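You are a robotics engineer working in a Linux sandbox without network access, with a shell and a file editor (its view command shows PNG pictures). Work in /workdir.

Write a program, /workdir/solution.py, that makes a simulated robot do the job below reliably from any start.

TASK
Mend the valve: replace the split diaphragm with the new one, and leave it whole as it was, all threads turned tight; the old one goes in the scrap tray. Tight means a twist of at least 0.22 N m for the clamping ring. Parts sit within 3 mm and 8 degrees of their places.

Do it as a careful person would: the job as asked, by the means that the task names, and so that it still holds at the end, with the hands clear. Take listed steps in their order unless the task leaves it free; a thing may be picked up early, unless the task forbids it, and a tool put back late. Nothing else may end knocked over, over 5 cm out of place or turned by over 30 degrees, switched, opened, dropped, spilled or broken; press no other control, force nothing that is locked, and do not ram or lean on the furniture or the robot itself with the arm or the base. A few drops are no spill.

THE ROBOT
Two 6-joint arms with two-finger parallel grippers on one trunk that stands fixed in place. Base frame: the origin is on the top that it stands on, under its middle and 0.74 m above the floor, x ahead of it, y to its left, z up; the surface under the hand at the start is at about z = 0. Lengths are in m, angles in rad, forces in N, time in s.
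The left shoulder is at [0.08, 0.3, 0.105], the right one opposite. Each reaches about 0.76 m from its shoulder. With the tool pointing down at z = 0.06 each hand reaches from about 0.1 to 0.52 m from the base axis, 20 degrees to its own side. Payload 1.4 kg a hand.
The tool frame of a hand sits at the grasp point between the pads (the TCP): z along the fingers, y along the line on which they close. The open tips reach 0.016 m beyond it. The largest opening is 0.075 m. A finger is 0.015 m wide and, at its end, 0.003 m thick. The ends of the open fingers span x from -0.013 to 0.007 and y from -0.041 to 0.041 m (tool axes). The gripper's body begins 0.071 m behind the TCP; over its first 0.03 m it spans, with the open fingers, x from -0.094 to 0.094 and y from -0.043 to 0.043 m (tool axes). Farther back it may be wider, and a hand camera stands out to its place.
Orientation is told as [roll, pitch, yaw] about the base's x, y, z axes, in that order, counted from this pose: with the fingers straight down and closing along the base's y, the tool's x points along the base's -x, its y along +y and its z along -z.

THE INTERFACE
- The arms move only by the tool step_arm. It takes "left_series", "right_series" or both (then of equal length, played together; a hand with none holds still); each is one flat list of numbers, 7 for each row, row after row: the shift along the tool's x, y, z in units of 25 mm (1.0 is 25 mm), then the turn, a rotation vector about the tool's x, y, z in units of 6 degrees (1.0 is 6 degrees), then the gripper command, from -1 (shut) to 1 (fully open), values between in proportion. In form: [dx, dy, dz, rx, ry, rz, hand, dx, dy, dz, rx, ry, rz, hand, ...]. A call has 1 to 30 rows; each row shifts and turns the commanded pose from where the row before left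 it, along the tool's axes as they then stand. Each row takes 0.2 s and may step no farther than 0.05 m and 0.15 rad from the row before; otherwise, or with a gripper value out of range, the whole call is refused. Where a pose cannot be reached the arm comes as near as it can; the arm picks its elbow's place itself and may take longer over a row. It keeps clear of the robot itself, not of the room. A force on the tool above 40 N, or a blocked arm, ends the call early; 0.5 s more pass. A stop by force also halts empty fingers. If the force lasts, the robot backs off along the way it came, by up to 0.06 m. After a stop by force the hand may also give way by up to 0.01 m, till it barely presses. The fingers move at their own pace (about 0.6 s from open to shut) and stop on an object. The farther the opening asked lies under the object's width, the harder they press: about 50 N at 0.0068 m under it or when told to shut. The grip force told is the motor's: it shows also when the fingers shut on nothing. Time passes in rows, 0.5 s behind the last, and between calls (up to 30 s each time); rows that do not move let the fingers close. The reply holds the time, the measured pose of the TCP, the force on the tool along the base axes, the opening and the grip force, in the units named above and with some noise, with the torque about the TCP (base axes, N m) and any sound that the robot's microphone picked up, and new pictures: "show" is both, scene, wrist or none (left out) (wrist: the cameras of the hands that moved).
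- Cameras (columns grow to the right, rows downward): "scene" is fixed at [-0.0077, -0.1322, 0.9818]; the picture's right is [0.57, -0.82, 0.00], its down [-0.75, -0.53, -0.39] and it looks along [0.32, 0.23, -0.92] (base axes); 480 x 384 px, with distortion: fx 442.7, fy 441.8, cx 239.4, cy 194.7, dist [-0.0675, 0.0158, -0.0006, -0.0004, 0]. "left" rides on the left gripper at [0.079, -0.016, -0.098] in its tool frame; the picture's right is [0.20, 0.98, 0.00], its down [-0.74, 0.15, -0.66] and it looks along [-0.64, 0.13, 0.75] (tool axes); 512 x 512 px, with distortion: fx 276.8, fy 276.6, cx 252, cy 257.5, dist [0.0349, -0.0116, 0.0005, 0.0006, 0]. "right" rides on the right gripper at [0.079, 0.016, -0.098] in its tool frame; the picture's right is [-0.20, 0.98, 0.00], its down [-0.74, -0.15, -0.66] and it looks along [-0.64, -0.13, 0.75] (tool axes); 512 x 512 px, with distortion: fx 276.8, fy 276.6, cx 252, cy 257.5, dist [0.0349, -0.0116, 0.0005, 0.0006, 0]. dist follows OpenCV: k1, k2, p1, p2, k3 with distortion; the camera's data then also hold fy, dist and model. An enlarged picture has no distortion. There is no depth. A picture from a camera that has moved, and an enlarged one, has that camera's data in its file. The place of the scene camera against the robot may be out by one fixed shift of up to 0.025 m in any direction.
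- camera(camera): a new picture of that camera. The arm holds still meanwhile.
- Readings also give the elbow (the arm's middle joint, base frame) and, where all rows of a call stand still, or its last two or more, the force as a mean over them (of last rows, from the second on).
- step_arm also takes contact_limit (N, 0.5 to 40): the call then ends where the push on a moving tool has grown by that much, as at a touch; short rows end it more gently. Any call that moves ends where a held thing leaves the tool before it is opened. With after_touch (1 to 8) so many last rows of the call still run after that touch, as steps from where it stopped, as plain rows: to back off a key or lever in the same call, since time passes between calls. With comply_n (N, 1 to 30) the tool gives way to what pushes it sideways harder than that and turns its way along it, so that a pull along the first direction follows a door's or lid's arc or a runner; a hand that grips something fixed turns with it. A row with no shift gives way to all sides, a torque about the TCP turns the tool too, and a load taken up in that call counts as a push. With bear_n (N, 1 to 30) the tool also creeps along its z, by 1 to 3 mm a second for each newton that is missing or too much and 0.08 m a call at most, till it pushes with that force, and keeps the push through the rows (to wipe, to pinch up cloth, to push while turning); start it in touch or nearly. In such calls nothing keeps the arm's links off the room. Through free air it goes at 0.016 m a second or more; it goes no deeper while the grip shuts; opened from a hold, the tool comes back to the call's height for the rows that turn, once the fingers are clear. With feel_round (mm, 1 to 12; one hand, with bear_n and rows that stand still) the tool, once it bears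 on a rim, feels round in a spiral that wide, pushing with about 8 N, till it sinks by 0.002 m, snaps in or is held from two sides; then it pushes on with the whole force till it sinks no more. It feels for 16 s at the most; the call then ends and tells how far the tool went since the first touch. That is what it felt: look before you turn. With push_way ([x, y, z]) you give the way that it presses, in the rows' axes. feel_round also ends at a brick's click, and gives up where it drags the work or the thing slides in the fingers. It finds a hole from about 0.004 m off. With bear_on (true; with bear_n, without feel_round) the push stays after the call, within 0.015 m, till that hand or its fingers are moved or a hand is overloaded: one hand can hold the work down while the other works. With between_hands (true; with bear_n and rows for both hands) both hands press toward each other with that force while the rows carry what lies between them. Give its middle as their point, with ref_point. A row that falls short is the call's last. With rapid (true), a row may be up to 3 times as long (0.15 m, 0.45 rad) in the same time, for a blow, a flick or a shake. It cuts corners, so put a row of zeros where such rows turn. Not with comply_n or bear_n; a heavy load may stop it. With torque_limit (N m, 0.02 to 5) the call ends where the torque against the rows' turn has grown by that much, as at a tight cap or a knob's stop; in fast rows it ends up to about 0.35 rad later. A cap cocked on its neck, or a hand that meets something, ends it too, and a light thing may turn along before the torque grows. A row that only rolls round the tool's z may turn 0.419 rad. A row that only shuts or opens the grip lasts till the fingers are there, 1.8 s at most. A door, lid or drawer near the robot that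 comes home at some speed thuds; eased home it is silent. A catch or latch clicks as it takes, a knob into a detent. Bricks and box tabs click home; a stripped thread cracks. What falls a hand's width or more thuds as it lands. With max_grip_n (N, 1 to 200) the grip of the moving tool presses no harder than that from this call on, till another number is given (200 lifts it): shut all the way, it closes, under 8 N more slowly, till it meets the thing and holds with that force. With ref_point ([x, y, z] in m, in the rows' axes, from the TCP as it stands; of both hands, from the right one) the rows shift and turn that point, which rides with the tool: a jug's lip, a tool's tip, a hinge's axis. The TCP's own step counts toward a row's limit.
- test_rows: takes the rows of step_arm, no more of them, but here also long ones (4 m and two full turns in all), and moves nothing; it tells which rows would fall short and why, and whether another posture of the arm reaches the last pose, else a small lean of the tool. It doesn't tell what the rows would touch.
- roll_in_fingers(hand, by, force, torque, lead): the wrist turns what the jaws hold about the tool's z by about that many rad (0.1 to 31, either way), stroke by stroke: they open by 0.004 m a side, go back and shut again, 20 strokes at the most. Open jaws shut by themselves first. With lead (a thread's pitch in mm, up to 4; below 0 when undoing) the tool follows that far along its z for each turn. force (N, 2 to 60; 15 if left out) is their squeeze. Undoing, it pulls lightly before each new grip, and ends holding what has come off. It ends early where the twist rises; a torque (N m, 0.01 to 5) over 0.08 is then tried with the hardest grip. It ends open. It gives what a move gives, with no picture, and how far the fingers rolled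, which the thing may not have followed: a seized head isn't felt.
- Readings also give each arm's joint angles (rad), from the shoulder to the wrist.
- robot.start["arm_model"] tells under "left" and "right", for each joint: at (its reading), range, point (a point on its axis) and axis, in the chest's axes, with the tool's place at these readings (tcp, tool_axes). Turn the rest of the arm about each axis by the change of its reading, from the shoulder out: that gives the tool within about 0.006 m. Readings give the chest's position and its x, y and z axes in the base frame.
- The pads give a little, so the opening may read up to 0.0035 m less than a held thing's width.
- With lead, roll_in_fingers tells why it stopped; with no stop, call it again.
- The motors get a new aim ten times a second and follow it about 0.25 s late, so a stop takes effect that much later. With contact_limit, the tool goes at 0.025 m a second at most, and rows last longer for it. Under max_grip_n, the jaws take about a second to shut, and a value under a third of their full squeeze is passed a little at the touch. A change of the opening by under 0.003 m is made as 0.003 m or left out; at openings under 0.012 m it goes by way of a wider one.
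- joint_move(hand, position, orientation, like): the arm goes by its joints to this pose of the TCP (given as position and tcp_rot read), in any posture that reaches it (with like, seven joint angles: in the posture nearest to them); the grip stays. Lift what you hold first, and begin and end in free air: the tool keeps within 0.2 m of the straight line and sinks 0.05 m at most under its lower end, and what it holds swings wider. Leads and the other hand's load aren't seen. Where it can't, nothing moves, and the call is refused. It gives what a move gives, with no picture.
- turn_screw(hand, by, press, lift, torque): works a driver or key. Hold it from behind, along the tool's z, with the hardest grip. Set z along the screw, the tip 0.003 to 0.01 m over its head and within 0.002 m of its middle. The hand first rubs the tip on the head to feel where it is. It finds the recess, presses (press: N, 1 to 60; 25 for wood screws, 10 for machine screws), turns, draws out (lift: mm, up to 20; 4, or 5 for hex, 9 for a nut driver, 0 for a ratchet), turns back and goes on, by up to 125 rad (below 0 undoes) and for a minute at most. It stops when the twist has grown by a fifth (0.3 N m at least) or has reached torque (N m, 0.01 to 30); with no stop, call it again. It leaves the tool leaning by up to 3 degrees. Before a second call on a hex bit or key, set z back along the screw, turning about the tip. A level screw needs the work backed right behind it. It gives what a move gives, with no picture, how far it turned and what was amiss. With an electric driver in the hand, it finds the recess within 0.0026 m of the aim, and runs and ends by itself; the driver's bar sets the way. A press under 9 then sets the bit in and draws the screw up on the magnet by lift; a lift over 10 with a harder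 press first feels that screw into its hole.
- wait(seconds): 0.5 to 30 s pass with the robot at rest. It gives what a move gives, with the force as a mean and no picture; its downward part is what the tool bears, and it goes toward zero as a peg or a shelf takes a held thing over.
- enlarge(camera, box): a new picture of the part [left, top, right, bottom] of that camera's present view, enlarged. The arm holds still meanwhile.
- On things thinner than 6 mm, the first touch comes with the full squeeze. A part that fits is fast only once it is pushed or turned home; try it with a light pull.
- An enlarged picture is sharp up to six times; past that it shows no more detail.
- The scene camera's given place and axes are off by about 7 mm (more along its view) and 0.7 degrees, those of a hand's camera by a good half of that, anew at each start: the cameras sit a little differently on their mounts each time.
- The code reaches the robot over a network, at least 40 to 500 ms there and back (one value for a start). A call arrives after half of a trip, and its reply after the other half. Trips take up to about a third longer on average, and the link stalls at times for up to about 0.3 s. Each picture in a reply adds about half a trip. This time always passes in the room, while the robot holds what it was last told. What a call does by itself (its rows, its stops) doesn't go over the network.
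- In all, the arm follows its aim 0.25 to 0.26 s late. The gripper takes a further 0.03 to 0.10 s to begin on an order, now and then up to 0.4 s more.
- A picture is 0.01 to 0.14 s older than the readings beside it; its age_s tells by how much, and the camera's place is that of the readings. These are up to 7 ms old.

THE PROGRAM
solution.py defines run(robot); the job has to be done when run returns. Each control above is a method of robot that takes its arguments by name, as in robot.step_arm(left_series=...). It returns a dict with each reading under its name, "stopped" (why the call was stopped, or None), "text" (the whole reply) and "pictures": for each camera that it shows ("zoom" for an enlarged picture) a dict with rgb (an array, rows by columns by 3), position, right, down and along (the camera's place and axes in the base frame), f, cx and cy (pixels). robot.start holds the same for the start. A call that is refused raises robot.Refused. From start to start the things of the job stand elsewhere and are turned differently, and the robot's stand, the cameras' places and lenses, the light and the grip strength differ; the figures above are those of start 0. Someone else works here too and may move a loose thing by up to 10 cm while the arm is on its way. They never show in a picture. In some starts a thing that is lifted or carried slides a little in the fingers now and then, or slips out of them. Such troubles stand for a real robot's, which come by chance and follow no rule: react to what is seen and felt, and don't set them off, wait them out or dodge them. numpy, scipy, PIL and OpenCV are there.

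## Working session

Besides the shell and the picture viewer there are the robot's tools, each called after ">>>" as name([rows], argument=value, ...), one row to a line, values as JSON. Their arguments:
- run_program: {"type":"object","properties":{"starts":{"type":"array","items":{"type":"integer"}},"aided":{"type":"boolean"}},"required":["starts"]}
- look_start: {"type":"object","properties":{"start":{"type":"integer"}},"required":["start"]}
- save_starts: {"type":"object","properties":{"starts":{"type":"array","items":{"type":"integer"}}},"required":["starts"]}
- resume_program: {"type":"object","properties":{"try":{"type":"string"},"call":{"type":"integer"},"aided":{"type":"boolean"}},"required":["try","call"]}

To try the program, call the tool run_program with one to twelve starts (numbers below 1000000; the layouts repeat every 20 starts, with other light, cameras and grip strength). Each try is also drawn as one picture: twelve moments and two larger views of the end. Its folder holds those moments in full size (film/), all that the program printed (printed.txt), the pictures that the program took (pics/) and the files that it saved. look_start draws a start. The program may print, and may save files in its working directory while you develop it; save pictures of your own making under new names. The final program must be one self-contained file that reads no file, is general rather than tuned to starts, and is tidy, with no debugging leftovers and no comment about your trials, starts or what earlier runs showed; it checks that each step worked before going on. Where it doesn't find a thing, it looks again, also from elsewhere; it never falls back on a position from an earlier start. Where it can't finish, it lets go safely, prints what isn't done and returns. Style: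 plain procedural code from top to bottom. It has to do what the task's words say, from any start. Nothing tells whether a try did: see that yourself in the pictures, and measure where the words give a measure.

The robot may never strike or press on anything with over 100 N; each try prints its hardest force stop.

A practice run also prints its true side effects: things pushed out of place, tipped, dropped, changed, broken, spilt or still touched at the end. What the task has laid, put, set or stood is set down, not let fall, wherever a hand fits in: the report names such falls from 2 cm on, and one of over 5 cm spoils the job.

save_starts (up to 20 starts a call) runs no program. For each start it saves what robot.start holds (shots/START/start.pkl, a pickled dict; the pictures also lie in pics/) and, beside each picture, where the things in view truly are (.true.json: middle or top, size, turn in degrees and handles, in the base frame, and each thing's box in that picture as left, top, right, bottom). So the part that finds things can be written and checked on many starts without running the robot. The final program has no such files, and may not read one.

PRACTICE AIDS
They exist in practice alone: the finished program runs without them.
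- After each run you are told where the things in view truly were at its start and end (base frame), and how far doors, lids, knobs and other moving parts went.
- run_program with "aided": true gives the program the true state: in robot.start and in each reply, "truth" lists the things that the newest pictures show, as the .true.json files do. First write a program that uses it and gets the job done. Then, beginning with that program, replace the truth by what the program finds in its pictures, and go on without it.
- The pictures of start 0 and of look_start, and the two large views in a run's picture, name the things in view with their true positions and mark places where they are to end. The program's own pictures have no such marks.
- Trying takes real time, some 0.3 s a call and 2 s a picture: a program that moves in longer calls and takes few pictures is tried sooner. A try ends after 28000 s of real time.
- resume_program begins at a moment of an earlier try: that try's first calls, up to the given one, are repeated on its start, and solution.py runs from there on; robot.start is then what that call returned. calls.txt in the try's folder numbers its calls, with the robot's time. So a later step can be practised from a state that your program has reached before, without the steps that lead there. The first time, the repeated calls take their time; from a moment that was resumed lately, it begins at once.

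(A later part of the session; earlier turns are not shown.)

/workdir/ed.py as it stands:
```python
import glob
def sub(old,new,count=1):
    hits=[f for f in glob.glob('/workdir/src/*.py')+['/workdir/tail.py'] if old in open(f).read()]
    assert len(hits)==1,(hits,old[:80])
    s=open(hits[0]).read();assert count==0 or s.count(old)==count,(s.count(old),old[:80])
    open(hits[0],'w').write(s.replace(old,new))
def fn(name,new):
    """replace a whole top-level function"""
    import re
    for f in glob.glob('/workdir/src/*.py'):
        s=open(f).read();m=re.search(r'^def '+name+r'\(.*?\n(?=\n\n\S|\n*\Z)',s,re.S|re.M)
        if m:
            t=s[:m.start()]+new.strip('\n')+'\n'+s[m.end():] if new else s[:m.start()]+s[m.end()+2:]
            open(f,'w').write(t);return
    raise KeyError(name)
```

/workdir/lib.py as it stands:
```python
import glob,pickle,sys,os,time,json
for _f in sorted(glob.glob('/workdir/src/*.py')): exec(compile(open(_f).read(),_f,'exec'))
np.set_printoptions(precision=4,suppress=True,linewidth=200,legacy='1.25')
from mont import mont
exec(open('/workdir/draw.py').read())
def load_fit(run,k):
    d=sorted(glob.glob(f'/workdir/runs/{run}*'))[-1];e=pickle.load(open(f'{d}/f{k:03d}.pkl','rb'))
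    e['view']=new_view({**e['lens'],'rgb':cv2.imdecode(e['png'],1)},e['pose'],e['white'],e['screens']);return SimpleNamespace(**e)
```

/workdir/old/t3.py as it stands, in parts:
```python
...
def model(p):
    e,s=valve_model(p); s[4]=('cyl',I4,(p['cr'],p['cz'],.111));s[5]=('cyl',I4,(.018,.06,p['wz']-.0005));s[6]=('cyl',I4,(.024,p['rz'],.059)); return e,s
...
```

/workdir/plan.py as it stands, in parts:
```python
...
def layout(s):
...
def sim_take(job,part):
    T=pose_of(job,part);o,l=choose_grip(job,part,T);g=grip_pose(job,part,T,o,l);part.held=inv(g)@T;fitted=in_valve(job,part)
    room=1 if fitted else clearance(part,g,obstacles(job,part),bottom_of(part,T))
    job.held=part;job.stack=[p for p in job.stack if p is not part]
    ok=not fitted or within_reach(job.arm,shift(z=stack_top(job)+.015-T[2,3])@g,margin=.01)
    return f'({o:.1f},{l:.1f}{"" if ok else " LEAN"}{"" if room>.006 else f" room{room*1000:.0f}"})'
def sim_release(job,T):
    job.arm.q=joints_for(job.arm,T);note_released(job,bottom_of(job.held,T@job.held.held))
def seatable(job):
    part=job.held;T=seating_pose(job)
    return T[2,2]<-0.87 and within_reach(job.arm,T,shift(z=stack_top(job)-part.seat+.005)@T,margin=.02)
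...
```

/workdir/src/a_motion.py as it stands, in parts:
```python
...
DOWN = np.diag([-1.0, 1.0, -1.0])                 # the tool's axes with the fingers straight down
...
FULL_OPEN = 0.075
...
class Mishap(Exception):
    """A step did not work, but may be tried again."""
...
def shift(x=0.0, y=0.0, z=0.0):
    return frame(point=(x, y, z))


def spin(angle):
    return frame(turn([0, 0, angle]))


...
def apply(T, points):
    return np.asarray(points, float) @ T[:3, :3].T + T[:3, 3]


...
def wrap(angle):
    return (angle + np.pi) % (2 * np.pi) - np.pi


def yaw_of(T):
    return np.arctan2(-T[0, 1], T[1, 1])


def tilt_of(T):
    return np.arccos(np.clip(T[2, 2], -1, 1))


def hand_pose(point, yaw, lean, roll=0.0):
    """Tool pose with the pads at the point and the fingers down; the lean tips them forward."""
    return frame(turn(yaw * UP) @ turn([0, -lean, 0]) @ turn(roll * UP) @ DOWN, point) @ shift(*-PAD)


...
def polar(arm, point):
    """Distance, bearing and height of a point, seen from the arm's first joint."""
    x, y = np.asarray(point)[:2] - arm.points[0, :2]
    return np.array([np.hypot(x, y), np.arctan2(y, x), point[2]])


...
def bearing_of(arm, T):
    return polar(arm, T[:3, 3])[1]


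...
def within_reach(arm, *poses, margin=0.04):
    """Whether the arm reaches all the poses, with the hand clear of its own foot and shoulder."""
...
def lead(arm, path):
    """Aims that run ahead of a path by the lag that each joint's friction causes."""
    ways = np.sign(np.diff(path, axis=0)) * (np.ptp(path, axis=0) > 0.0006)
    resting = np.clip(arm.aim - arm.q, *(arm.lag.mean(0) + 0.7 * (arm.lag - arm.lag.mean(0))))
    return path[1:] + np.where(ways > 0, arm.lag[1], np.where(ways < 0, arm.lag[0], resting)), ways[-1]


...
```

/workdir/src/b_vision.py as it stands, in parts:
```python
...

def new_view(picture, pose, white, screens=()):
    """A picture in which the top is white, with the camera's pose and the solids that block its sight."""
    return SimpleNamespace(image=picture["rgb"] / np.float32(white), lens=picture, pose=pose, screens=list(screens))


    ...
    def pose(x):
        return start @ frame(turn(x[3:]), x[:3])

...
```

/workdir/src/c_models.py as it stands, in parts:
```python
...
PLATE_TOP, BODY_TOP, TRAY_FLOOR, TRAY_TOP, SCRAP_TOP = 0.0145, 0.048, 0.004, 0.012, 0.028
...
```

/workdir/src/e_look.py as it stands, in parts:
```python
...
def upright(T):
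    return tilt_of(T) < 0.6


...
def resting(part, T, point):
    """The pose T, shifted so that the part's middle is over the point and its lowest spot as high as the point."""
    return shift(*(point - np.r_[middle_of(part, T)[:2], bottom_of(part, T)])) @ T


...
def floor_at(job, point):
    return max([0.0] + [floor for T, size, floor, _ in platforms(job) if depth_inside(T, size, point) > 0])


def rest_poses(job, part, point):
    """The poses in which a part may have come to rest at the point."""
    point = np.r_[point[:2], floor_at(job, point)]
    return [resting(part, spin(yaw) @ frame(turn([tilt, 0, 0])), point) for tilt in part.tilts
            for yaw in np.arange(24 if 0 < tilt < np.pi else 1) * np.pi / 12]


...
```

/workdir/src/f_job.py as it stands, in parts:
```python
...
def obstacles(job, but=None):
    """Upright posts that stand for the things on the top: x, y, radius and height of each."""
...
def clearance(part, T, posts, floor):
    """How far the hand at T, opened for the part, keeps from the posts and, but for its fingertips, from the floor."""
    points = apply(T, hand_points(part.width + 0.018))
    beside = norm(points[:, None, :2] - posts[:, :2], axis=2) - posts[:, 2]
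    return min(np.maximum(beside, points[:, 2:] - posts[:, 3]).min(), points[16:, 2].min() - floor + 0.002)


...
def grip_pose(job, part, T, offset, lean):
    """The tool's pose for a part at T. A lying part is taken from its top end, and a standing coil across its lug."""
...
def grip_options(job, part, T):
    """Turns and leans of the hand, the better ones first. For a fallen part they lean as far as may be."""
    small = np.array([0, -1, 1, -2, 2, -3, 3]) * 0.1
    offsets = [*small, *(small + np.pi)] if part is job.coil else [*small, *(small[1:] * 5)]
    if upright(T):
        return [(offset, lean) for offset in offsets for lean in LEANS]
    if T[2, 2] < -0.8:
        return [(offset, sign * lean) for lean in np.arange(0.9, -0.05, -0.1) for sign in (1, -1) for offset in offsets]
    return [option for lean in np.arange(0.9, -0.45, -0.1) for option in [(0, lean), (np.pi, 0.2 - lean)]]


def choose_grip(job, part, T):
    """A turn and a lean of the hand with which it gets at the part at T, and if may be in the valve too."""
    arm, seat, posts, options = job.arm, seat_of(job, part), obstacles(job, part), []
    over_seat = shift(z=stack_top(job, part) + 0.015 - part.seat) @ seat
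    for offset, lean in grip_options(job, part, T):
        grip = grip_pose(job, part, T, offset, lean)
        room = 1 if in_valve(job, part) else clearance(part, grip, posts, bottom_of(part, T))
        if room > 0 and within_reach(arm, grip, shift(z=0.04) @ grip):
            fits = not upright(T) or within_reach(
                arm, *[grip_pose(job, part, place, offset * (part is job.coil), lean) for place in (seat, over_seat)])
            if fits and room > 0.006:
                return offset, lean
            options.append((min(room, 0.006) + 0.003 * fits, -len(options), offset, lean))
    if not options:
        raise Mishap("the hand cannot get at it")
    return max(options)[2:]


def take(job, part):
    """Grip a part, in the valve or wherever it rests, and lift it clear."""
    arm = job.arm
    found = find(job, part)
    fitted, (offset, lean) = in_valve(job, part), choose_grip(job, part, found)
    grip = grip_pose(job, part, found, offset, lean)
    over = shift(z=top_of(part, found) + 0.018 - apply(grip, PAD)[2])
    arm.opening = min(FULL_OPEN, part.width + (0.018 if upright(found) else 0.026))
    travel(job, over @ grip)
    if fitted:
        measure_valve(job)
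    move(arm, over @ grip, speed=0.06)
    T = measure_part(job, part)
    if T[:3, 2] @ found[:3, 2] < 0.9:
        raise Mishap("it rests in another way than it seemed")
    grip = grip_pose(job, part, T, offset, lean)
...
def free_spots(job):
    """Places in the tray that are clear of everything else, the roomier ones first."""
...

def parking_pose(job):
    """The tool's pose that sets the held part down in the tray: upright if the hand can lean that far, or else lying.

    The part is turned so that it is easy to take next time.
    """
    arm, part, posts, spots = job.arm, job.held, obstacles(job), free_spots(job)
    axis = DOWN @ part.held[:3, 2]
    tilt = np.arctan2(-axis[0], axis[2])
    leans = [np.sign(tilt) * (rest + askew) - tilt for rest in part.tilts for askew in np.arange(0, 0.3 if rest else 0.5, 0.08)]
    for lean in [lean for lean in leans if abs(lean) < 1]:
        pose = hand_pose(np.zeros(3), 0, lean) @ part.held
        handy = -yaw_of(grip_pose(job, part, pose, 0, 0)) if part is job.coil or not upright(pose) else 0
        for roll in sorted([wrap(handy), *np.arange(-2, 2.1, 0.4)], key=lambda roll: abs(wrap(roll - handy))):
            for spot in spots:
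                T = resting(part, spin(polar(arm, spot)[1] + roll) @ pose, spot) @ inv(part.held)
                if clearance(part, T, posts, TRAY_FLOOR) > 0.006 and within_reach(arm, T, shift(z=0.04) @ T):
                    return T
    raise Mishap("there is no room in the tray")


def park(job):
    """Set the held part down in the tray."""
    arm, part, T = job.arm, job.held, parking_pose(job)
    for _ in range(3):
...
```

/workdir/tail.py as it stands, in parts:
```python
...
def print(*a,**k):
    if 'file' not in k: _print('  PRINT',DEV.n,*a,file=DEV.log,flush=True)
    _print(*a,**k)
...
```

```bash
cd /workdir && cat > /tmp/e.py <<'EOF'
from ed import *
sub("np.maximum(beside, points[:, 2:] - posts[:, 3]).min()","np.maximum(beside, points[:, 2:] - posts[:, 3] + 0.004).min()")
sub("    resting = np.clip(arm.aim - arm.q","    idle = np.clip(arm.aim - arm.q")
sub("arm.lag[0], resting))","arm.lag[0], idle))")
sub("def new_view(picture, pose, white, screens=()):","def new_view(picture, pose, white, solids=()):")
sub("screens=list(screens))","screens=list(solids))")
EOF
./py /tmp/e.py; ./py plan.py | cut -d'|' -f2 | cut -c1-16 | tr '\n' ' '
cat > /tmp/b.py <<'EOF'
from plan import *
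import collections
rng=np.random.default_rng(0);res=collections.Counter()
for it in range(150):
    s=it%20;job=layout(s)
    for p in (job.cap,job.coil,job.ring,job.tube):
        sim_take(job,p);sim_release(job,parking_pose(job))
    job.stack=[]
    order=[job.new,job.tube,job.ring,job.coil,job.cap];k=rng.integers(5);p=order[k]
    if p.pose is None: continue
    if rng.random()<.6:
        for q in order[:k]: job.stack.append(q);q.pose=None
    while True:
        pt=p.pose[:3,3]+np.r_[rng.normal(0,.025,2),0];ps=rest_poses(job,p,pt);T=ps[rng.integers(1,len(ps))] if rng.random()<.8 else ps[-1]
        if p is job.coil and tilt_of(T)>1: T=resting(p,T@spin(rng.choice([-2.04,2.04]) if tilt_of(T)<3 else rng.uniform(0,6.3)),np.r_[pt[:2],floor_at(job,pt)])
        posts=obstacles(job,p);H=apply(T,p.model.hull)
        if (np.maximum(norm(H[:,None,:2]-posts[:,:2],axis=2)-posts[:,2],H[:,2:]-posts[:,3])).min()>0: break
    p.pose=T;t0=time.time();out=f'{s} {p.name[:4]} r={polar(job.arm,pt)[0]:.2f} tilt={tilt_of(T):.1f} dir={wrap(np.arctan2(-T[1,2],-T[0,2])-bearing_of(job.arm,T)):.1f} '
    try:
        for i in range(8):
            out+=sim_take(job,p)
            if seatable(job): break
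            sim_release(job,parking_pose(job));out+=f'>{tilt_of(p.pose):.1f} '
        res[p.name,i]+=1
    except Exception as e: out+=' FAIL '+repr(e);res[p.name,'fail']+=1;i=9
    if i>2 or time.time()-t0>5: print(out,round(time.time()-t0,1))
print(sorted(res.items(),key=str))
EOF
./py /tmp/b.py
```

```text
new (0.0,0.1)cor new (0.0,0.1)cor new (0.0,0.1)cor new (0.0,0.1)cor new (0.0,0.1)cor new (0.0,0.1)cor new (0.0,0.1)cor new (0.0,0.1)cor new (0.0,0.1)cor new (0.0,0.1)cor new (0.0,0.1)cor new (0.0,0.1)cor new (0.0,0.1)cor new (0.0,0.1)cor new (-0.5,-0.1)c new (0.0,0.1)cor new (0.0,0.1)cor new (0.0,0.1)cor new (1.0,0.0)cor new (0.0,0.1)cor 14 core r=0.26 tilt=1.8 dir=-0.4  FAIL Mishap('the hand cannot get at it') 0.0
15 cap r=0.34 tilt=3.1 dir=0.9 (-1.0,0.8)>1.6 (0.0,-0.1)>1.6 (0.0,0.8)>0.0 (0.0,-0.1) 1.0
16 cap r=0.32 tilt=3.1 dir=1.7 (-0.2,0.8)>1.6 (0.0,0.1)>1.6 (0.0,0.6)>0.0 (0.0,0.1) 1.5
18 new  r=0.12 tilt=2.0 dir=0.7  FAIL Mishap('the hand cannot get at it') 0.1
16 new  r=0.22 tilt=2.0 dir=2.9  FAIL Mishap('the hand cannot get at it') 0.1
1 core r=0.36 tilt=1.8 dir=2.8  FAIL Mishap('the hand cannot get at it') 0.1
2 new  r=0.21 tilt=2.0 dir=-2.0 (0.0,0.2)>2.0 (0.0,0.3)>2.0 (0.0,0.3)>2.0 (0.0,0.3)>2.0 (0.0,0.3)>2.0 (0.0,0.3)>2.0 (0.0,0.3)>2.0 (0.0,0.3)>2.0  1.2
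14 cap r=0.23 tilt=1.6 dir=-0.7 (0.0,-0.1)>1.6 (0.0,-0.1)>1.6 (0.0,-0.1)>1.6 (0.0,-0.1)>1.6 (0.0,-0.1)>1.6 (0.0,-0.1)>1.6 (0.0,-0.1)>1.6 (0.0,-0.1)>1.6  1.1
18 cap r=0.25 tilt=1.6 dir=2.1 (0.0,-0.3 room3)>1.6 (0.0,0.3)>1.6 (0.0,0.3)>1.6 (0.0,0.3)>1.6 (0.0,0.3)>1.6 (0.0,0.3)>1.6 (0.0,0.3)>1.6 (0.0,0.3)>1.6  7.5
3 cap r=0.34 tilt=3.1 dir=1.5 (-1.5,0.8)>1.6 (0.0,0.3)>1.6 (0.0,0.8)>0.0 (0.0,0.1) 1.4
18 cap r=0.20 tilt=1.6 dir=-0.5 (0.0,0.0)>1.6 (0.0,0.3)>1.6 (0.0,0.3)>1.6 (0.0,0.3)>1.6 (0.0,0.3)>1.6 (0.0,0.3)>1.6 (0.0,0.3)>1.6 (0.0,0.3)>1.6  7.3
0 core r=0.21 tilt=1.8 dir=-2.0 (0.0,-0.3 room1)>1.8 (0.0,-0.1)>1.8 (0.0,-0.1)>1.8 (0.0,-0.1)>1.8 (0.0,-0.1)>1.8 (0.0,-0.1)>1.8 (0.0,-0.1)>1.8 (0.0,-0.1)>1.8  1.0
6 new  r=0.23 tilt=2.0 dir=-3.1  FAIL Mishap('the hand cannot get at it') 0.1
11 core r=0.32 tilt=1.8 dir=1.0  FAIL Mishap('the hand cannot get at it') 0.0
2 core r=0.28 tilt=1.8 dir=1.0  FAIL Mishap('the hand cannot get at it') 0.0
19 core r=0.26 tilt=1.8 dir=-0.4  FAIL Mishap('the hand cannot get at it') 0.0
3 new  r=0.25 tilt=2.0 dir=-0.2 (0.0,0.0)>2.0 (0.0,0.5)>2.0 (0.0,0.5)>2.0 (0.0,0.5)>2.0 (0.0,0.5)>2.0 (0.0,0.5)>2.0 (0.0,0.5)>2.0 (0.0,0.5)>2.0  0.9
14 ring r=0.28 tilt=1.6 dir=3.1  FAIL Mishap('the hand cannot get at it') 0.0
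3 new  r=0.26 tilt=2.0 dir=1.3 (0.0,0.5)>2.0 (0.0,0.5)>2.0 (0.0,0.5)>2.0 (0.0,0.5)>2.0 (0.0,0.5)>2.0 (0.0,0.5)>2.0 (0.0,0.5)>2.0 (0.0,0.5)>2.0  0.9
9 cap r=0.19 tilt=1.6 dir=-0.5 (0.0,-0.1)>1.6 (0.0,0.2)>1.6 (0.0,0.2)>1.6 (0.0,0.2)>1.6 (0.0,0.2)>1.6 (0.0,0.2)>1.6 (0.0,0.2)>1.6 (0.0,0.2)>1.6  6.0
[(('cap', 1), 21), (('cap', 2), 11), (('cap', 3), 3), (('cap', 7), 4), (('coil', 1), 17), (('coil', 2), 11), (('core tube', 'fail'), 5), (('core tube', 1), 18), (('core tube', 2), 7), (('core tube', 7), 1), (('new diaphragm', 'fail'), 3), (('new diaphragm', 1), 8), (('new diaphragm', 2), 9), (('new diaphragm', 7), 3), (('ring', 'fail'), 1), (('ring', 1), 22), (('ring', 2), 6)]
```

```bash
cd /workdir && cat > /tmp/e.py <<'EOF'
from ed import *
sub('''    return [option for lean in np.arange(0.9, -0.45, -0.1) for option in [(0, lean), (np.pi, 0.2 - lean)]]''',
'''    return [option for offset in (0, 0.3, -0.3) for lean in np.arange(0.9, -0.45, -0.1)
            for option in [(offset, lean), (offset + np.pi, 0.2 - lean)]]''')
sub("if room > 0 and within_reach(arm, grip, shift(z=0.04) @ grip):","if room > -0.004 and within_reach(arm, grip, shift(z=0.04) @ grip):")
sub("arm.opening = min(FULL_OPEN, part.width + (0.018 if upright(found) else 0.026))","arm.opening = part.width + (0.028 if part is job.coil and not upright(found) else 0.018)")
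fn('parking_pose','''
def parking_pose(job):
    """The tool's pose that sets the held part down in the tray: upright if the hand can lean that far, or else lying.

    The part is placed so that it is easy to take next time.
    """
    def free(T):
        return clearance(part, T, posts, TRAY_FLOOR) > 0.006 and within_reach(job.arm, T, shift(z=0.04) @ T)

    part, posts, spots = job.held, obstacles(job), free_spots(job)
    axis = DOWN @ part.held[:3, 2]
    tilt = np.arctan2(-axis[0], axis[2])
    leans = [np.sign(tilt) * (rest + askew) - tilt for rest in part.tilts for askew in np.arange(0, 0.3 if rest else 0.5, 0.08)]
    for lean in [lean for lean in leans if abs(lean) < 1]:
        pose = hand_pose(np.zeros(3), 0, lean) @ part.held
        handy = -yaw_of(grip_pose(job, part, pose, 0, 0)) if part is job.coil or not upright(pose) else 0
        for roll in sorted([wrap(handy), *np.arange(-2, 2.1, 0.4)], key=lambda roll: abs(wrap(roll - handy))):
            for spot in spots:
                T = resting(part, spin(polar(job.arm, spot)[1] + roll) @ pose, spot)
                if free(T @ inv(part.held)) and (upright(T) or free(grip_pose(job, part, T, 0, 0.81))):
                    return T @ inv(part.held)
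    raise Mishap("there is no room in the tray")
''')
EOF
./py /tmp/e.py; ./py /tmp/b.py
```

```text
14 core r=0.26 tilt=1.8 dir=-0.4  FAIL Mishap('the hand cannot get at it') 0.1
18 new  r=0.12 tilt=2.0 dir=0.7  FAIL Mishap('the hand cannot get at it') 0.1
0 new  r=0.22 tilt=2.0 dir=-3.1 (3.1,-0.3) FAIL Mishap('there is no room in the tray') 0.7
[(('cap', 1), 22), (('cap', 2), 17), (('coil', 1), 18), (('coil', 2), 10), (('core tube', 'fail'), 1), (('core tube', 1), 23), (('core tube', 2), 7), (('new diaphragm', 'fail'), 2), (('new diaphragm', 1), 8), (('new diaphragm', 2), 13), (('ring', 1), 22), (('ring', 2), 7)]
```

```bash
cd /workdir && ls && wc -l src/*.py && cat build.sh && cat tail.py
```

```text
__pycache__
build.sh
bundle.py
core.py
core_job.py
core_vis.py
dev.py
draw.py
ed.py
exp.sh
hdr.py
idx.py
lg.sh
lib.py
lint.py
mont.py
old
pics
plan.py
py
runs
sheet.py
shots
show.py
snaps.py
solution.py
src
src_024
src_033
start0
t5.py
t6.py
tail.py
tune.py
u1.py
u2.py
u3.py
u4.py
v
vis.py
x1.py
  314 src/a_motion.py
  233 src/b_vision.py
  105 src/c_models.py
   60 src/d_maps.py
  327 src/e_look.py
  519 src/f_job.py
 1558 total
#!/bin/bash
# build.sh final | build.sh FIRST LAST [RESUME_RUN]
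cd /workdir
if [ "$1" = final ]; then cat src/*.py > solution.py; else
R=None; if [ -n "$3" ]; then R="'/workdir/runs/$3/c$1.pkl'"; grep "^== $1 " runs/$3/log.txt; fi
(cat src/*.py tail.py; echo "FIRST,LAST,RESUME,KEEP=$1,$2,$R,${KEEP:-1}") > solution.py; fi
python -m py_compile solution.py

# ======== development tail
import sys,pickle,os,traceback,time
sys.path.insert(0,'/workdir')
np.set_printoptions(precision=4,suppress=True,linewidth=200,legacy='1.25')
exec(open('/workdir/draw.py').read())
DEV=SimpleNamespace(n=0,k=0,log=None,depth=0,job=None,stage='',truth={})
def say(*a):
    print(*a,file=DEV.log,flush=True)
_print=print
def print(*a,**k):
    if 'file' not in k: _print('  PRINT',DEV.n,*a,file=DEV.log,flush=True)
    _print(*a,**k)
class Proxy:
    def __init__(s,robot): s._r=robot;s.start=robot.start;s.Refused=robot.Refused
    def __getattr__(s,name):
        f=getattr(s._r,name)
        def g(**kw):
            DEV.n+=1;r=f(**kw)
            odd={k:v for k,v in r.items() if not k.startswith(('left_','right_','chest','left joints','right joints')) and k not in('text','clock','pictures','truth','taken') and v is not None and 'times;' not in k}
            if odd: say(f'    [{DEV.n} {name}]',str(odd)[:300])
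            for t in r.get('truth') or []: DEV.truth[t['name']]=t
            return r
        return g
def mm(x): return np.round(np.asarray(x)*1000,1)
def caller(k=2):
    f=sys._getframe(k);n=[]
    while f and len(n)<2 and f.f_code.co_name!='run':
        if not f.f_code.co_name.startswith(('<','w_')): n.append(f.f_code.co_name)
        f=f.f_back
    return '<'.join(n)
def state(arm):
    r=arm.reply;h=arm.hand
    return f"n={DEV.n} t={r['clock']:.0f} tip={mm(apply(tool_pose(arm),arm.tip))} F={r.get(h+'_mean force',r[h+'_wrist_force'])} Tz={r[h+'_wrist_torque'][2]} w={mm(arm.width)} pull={np.round((arm.aim-arm.q)*1000).astype(int)}"
def wrap_fit(f):
    def w_fit(view,model,start,*a,**k):
        DEV.depth+=1
        try: res=f(view,model,start,*a,**k);T,share=res[:2]
        finally: DEV.depth-=1
        if DEV.depth==0:
            DEV.k+=1;g=start if not isinstance(start,list) else start[0];c=caller()
            say(f'  fit {DEV.k} n={DEV.n} {c} share={share:.2f} at={mm(T[:3,3])} tilt={tilt_of(T):.3f} off={mm(difference(g,T))}')
            cv2.imwrite(f'f{DEV.k:03d}.jpg',draw(view,model,T,f'{DEV.k} {DEV.stage.replace("the ","")[-14:]} {c.split("<")[0][:13]} {share:.2f}'))
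            if KEEP: pickle.dump(dict(png=cv2.imencode('.png',view.lens['rgb'])[1],lens={a:b for a,b in view.lens.items() if a!='rgb'},white=DEV.job.white,pose=view.pose,screens=view.screens,T=T,guess=g,stage=DEV.stage,by=c,share=share,truth=dict(DEV.truth),valve=DEV.job.valve,mount=DEV.job.mount),open(f'f{DEV.k:03d}.pkl','wb'))
        return res
    return w_fit
fit=wrap_fit(fit);locate=wrap_fit(locate)
_move=move
def move(arm,T,*a,**k):
    _move(arm,T,*a,**k)
    say(f'    move {caller()} err={mm(apply(tool_pose(arm),arm.tip)-apply(T,arm.tip))}',state(arm))
def wrap_state(f):
    def w_state(arm,*a,**k):
        r=f(arm,*a,**k);say(f'   {f.__name__} {caller()}',[x for x in a if np.isscalar(x)],'' if r is None else mm(r),state(arm));return r
    return w_state
for _n in ('set_fingers','bear','relax','descend'): globals()[_n]=wrap_state(globals()[_n])
_twist=twist_of
def twist_of(arm,*a):
    t=_twist(arm,*a);say(f'   twist {t:.3f} roll={arm.q[5]:.3f}',state(arm));return t
def keep(job,part,T,name):
    view=look(job,part.model,T,0.02);DEV.k+=1
    cv2.imwrite(f'f{DEV.k:03d}.jpg',draw(view,None,None,f'{DEV.k} {name}'))
    pickle.dump(dict(png=cv2.imencode('.png',view.lens['rgb'])[1],lens={a:b for a,b in view.lens.items() if a!='rgb'},white=DEV.job.white,pose=view.pose,screens=view.screens,T=T,guess=T,stage=name,by='keep',share=0,truth=dict(DEV.truth),valve=DEV.job.valve,mount=DEV.job.mount),open(f'f{DEV.k:03d}.pkl','wb'))
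def refresh(job,rb):
    fresh=new_job(rb)
    for k,v in vars(fresh.arm).items(): vars(job.arm).setdefault(k,v)
    for k,v in vars(fresh).items(): vars(job).setdefault(k,v)
    for n in 'cap coil ring tube old new'.split():
        p=getattr(job,n);vars(p).update({k:v for k,v in vars(getattr(fresh,n)).items() if k not in('pose','held','yaw') and not (k=='side' and hasattr(p,k))})
        if np.isscalar(p.pose): p.pose=None
def checkpoint(job,name):
    rb=job.arm.robot;job.arm.robot=None;pickle.dump((DEV.n,DEV.k,job),open(name,'wb'));job.arm.robot=rb
def run(robot):
    DEV.log=open('log.txt','w');rb=Proxy(robot)
    if RESUME: DEV.n,DEV.k,job=pickle.load(open(RESUME,'rb'));job.arm.robot=rb;refresh(job,SimpleNamespace(start=pickle.load(open('/workdir/shots/0/start.pkl','rb'))))
    else: job=new_job(rb)
    DEV.job=job;t0=time.time()
    for i,(name,step,*args) in enumerate(list_steps(job)):
        if i<FIRST or i>LAST: continue
        DEV.stage=name;checkpoint(job,f'c{i}.pkl');say(f'== {i} {name} call {DEV.n} real {time.time()-t0:.0f}')
        try: attempt(job,name,step,*args)
        except Exception as e:
            say(traceback.format_exc());print('FAILED',i,name,repr(e));break
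    checkpoint(job,'end.pkl');say('end call',DEV.n);print('calls',DEV.n,'real',round(time.time()-t0))
```

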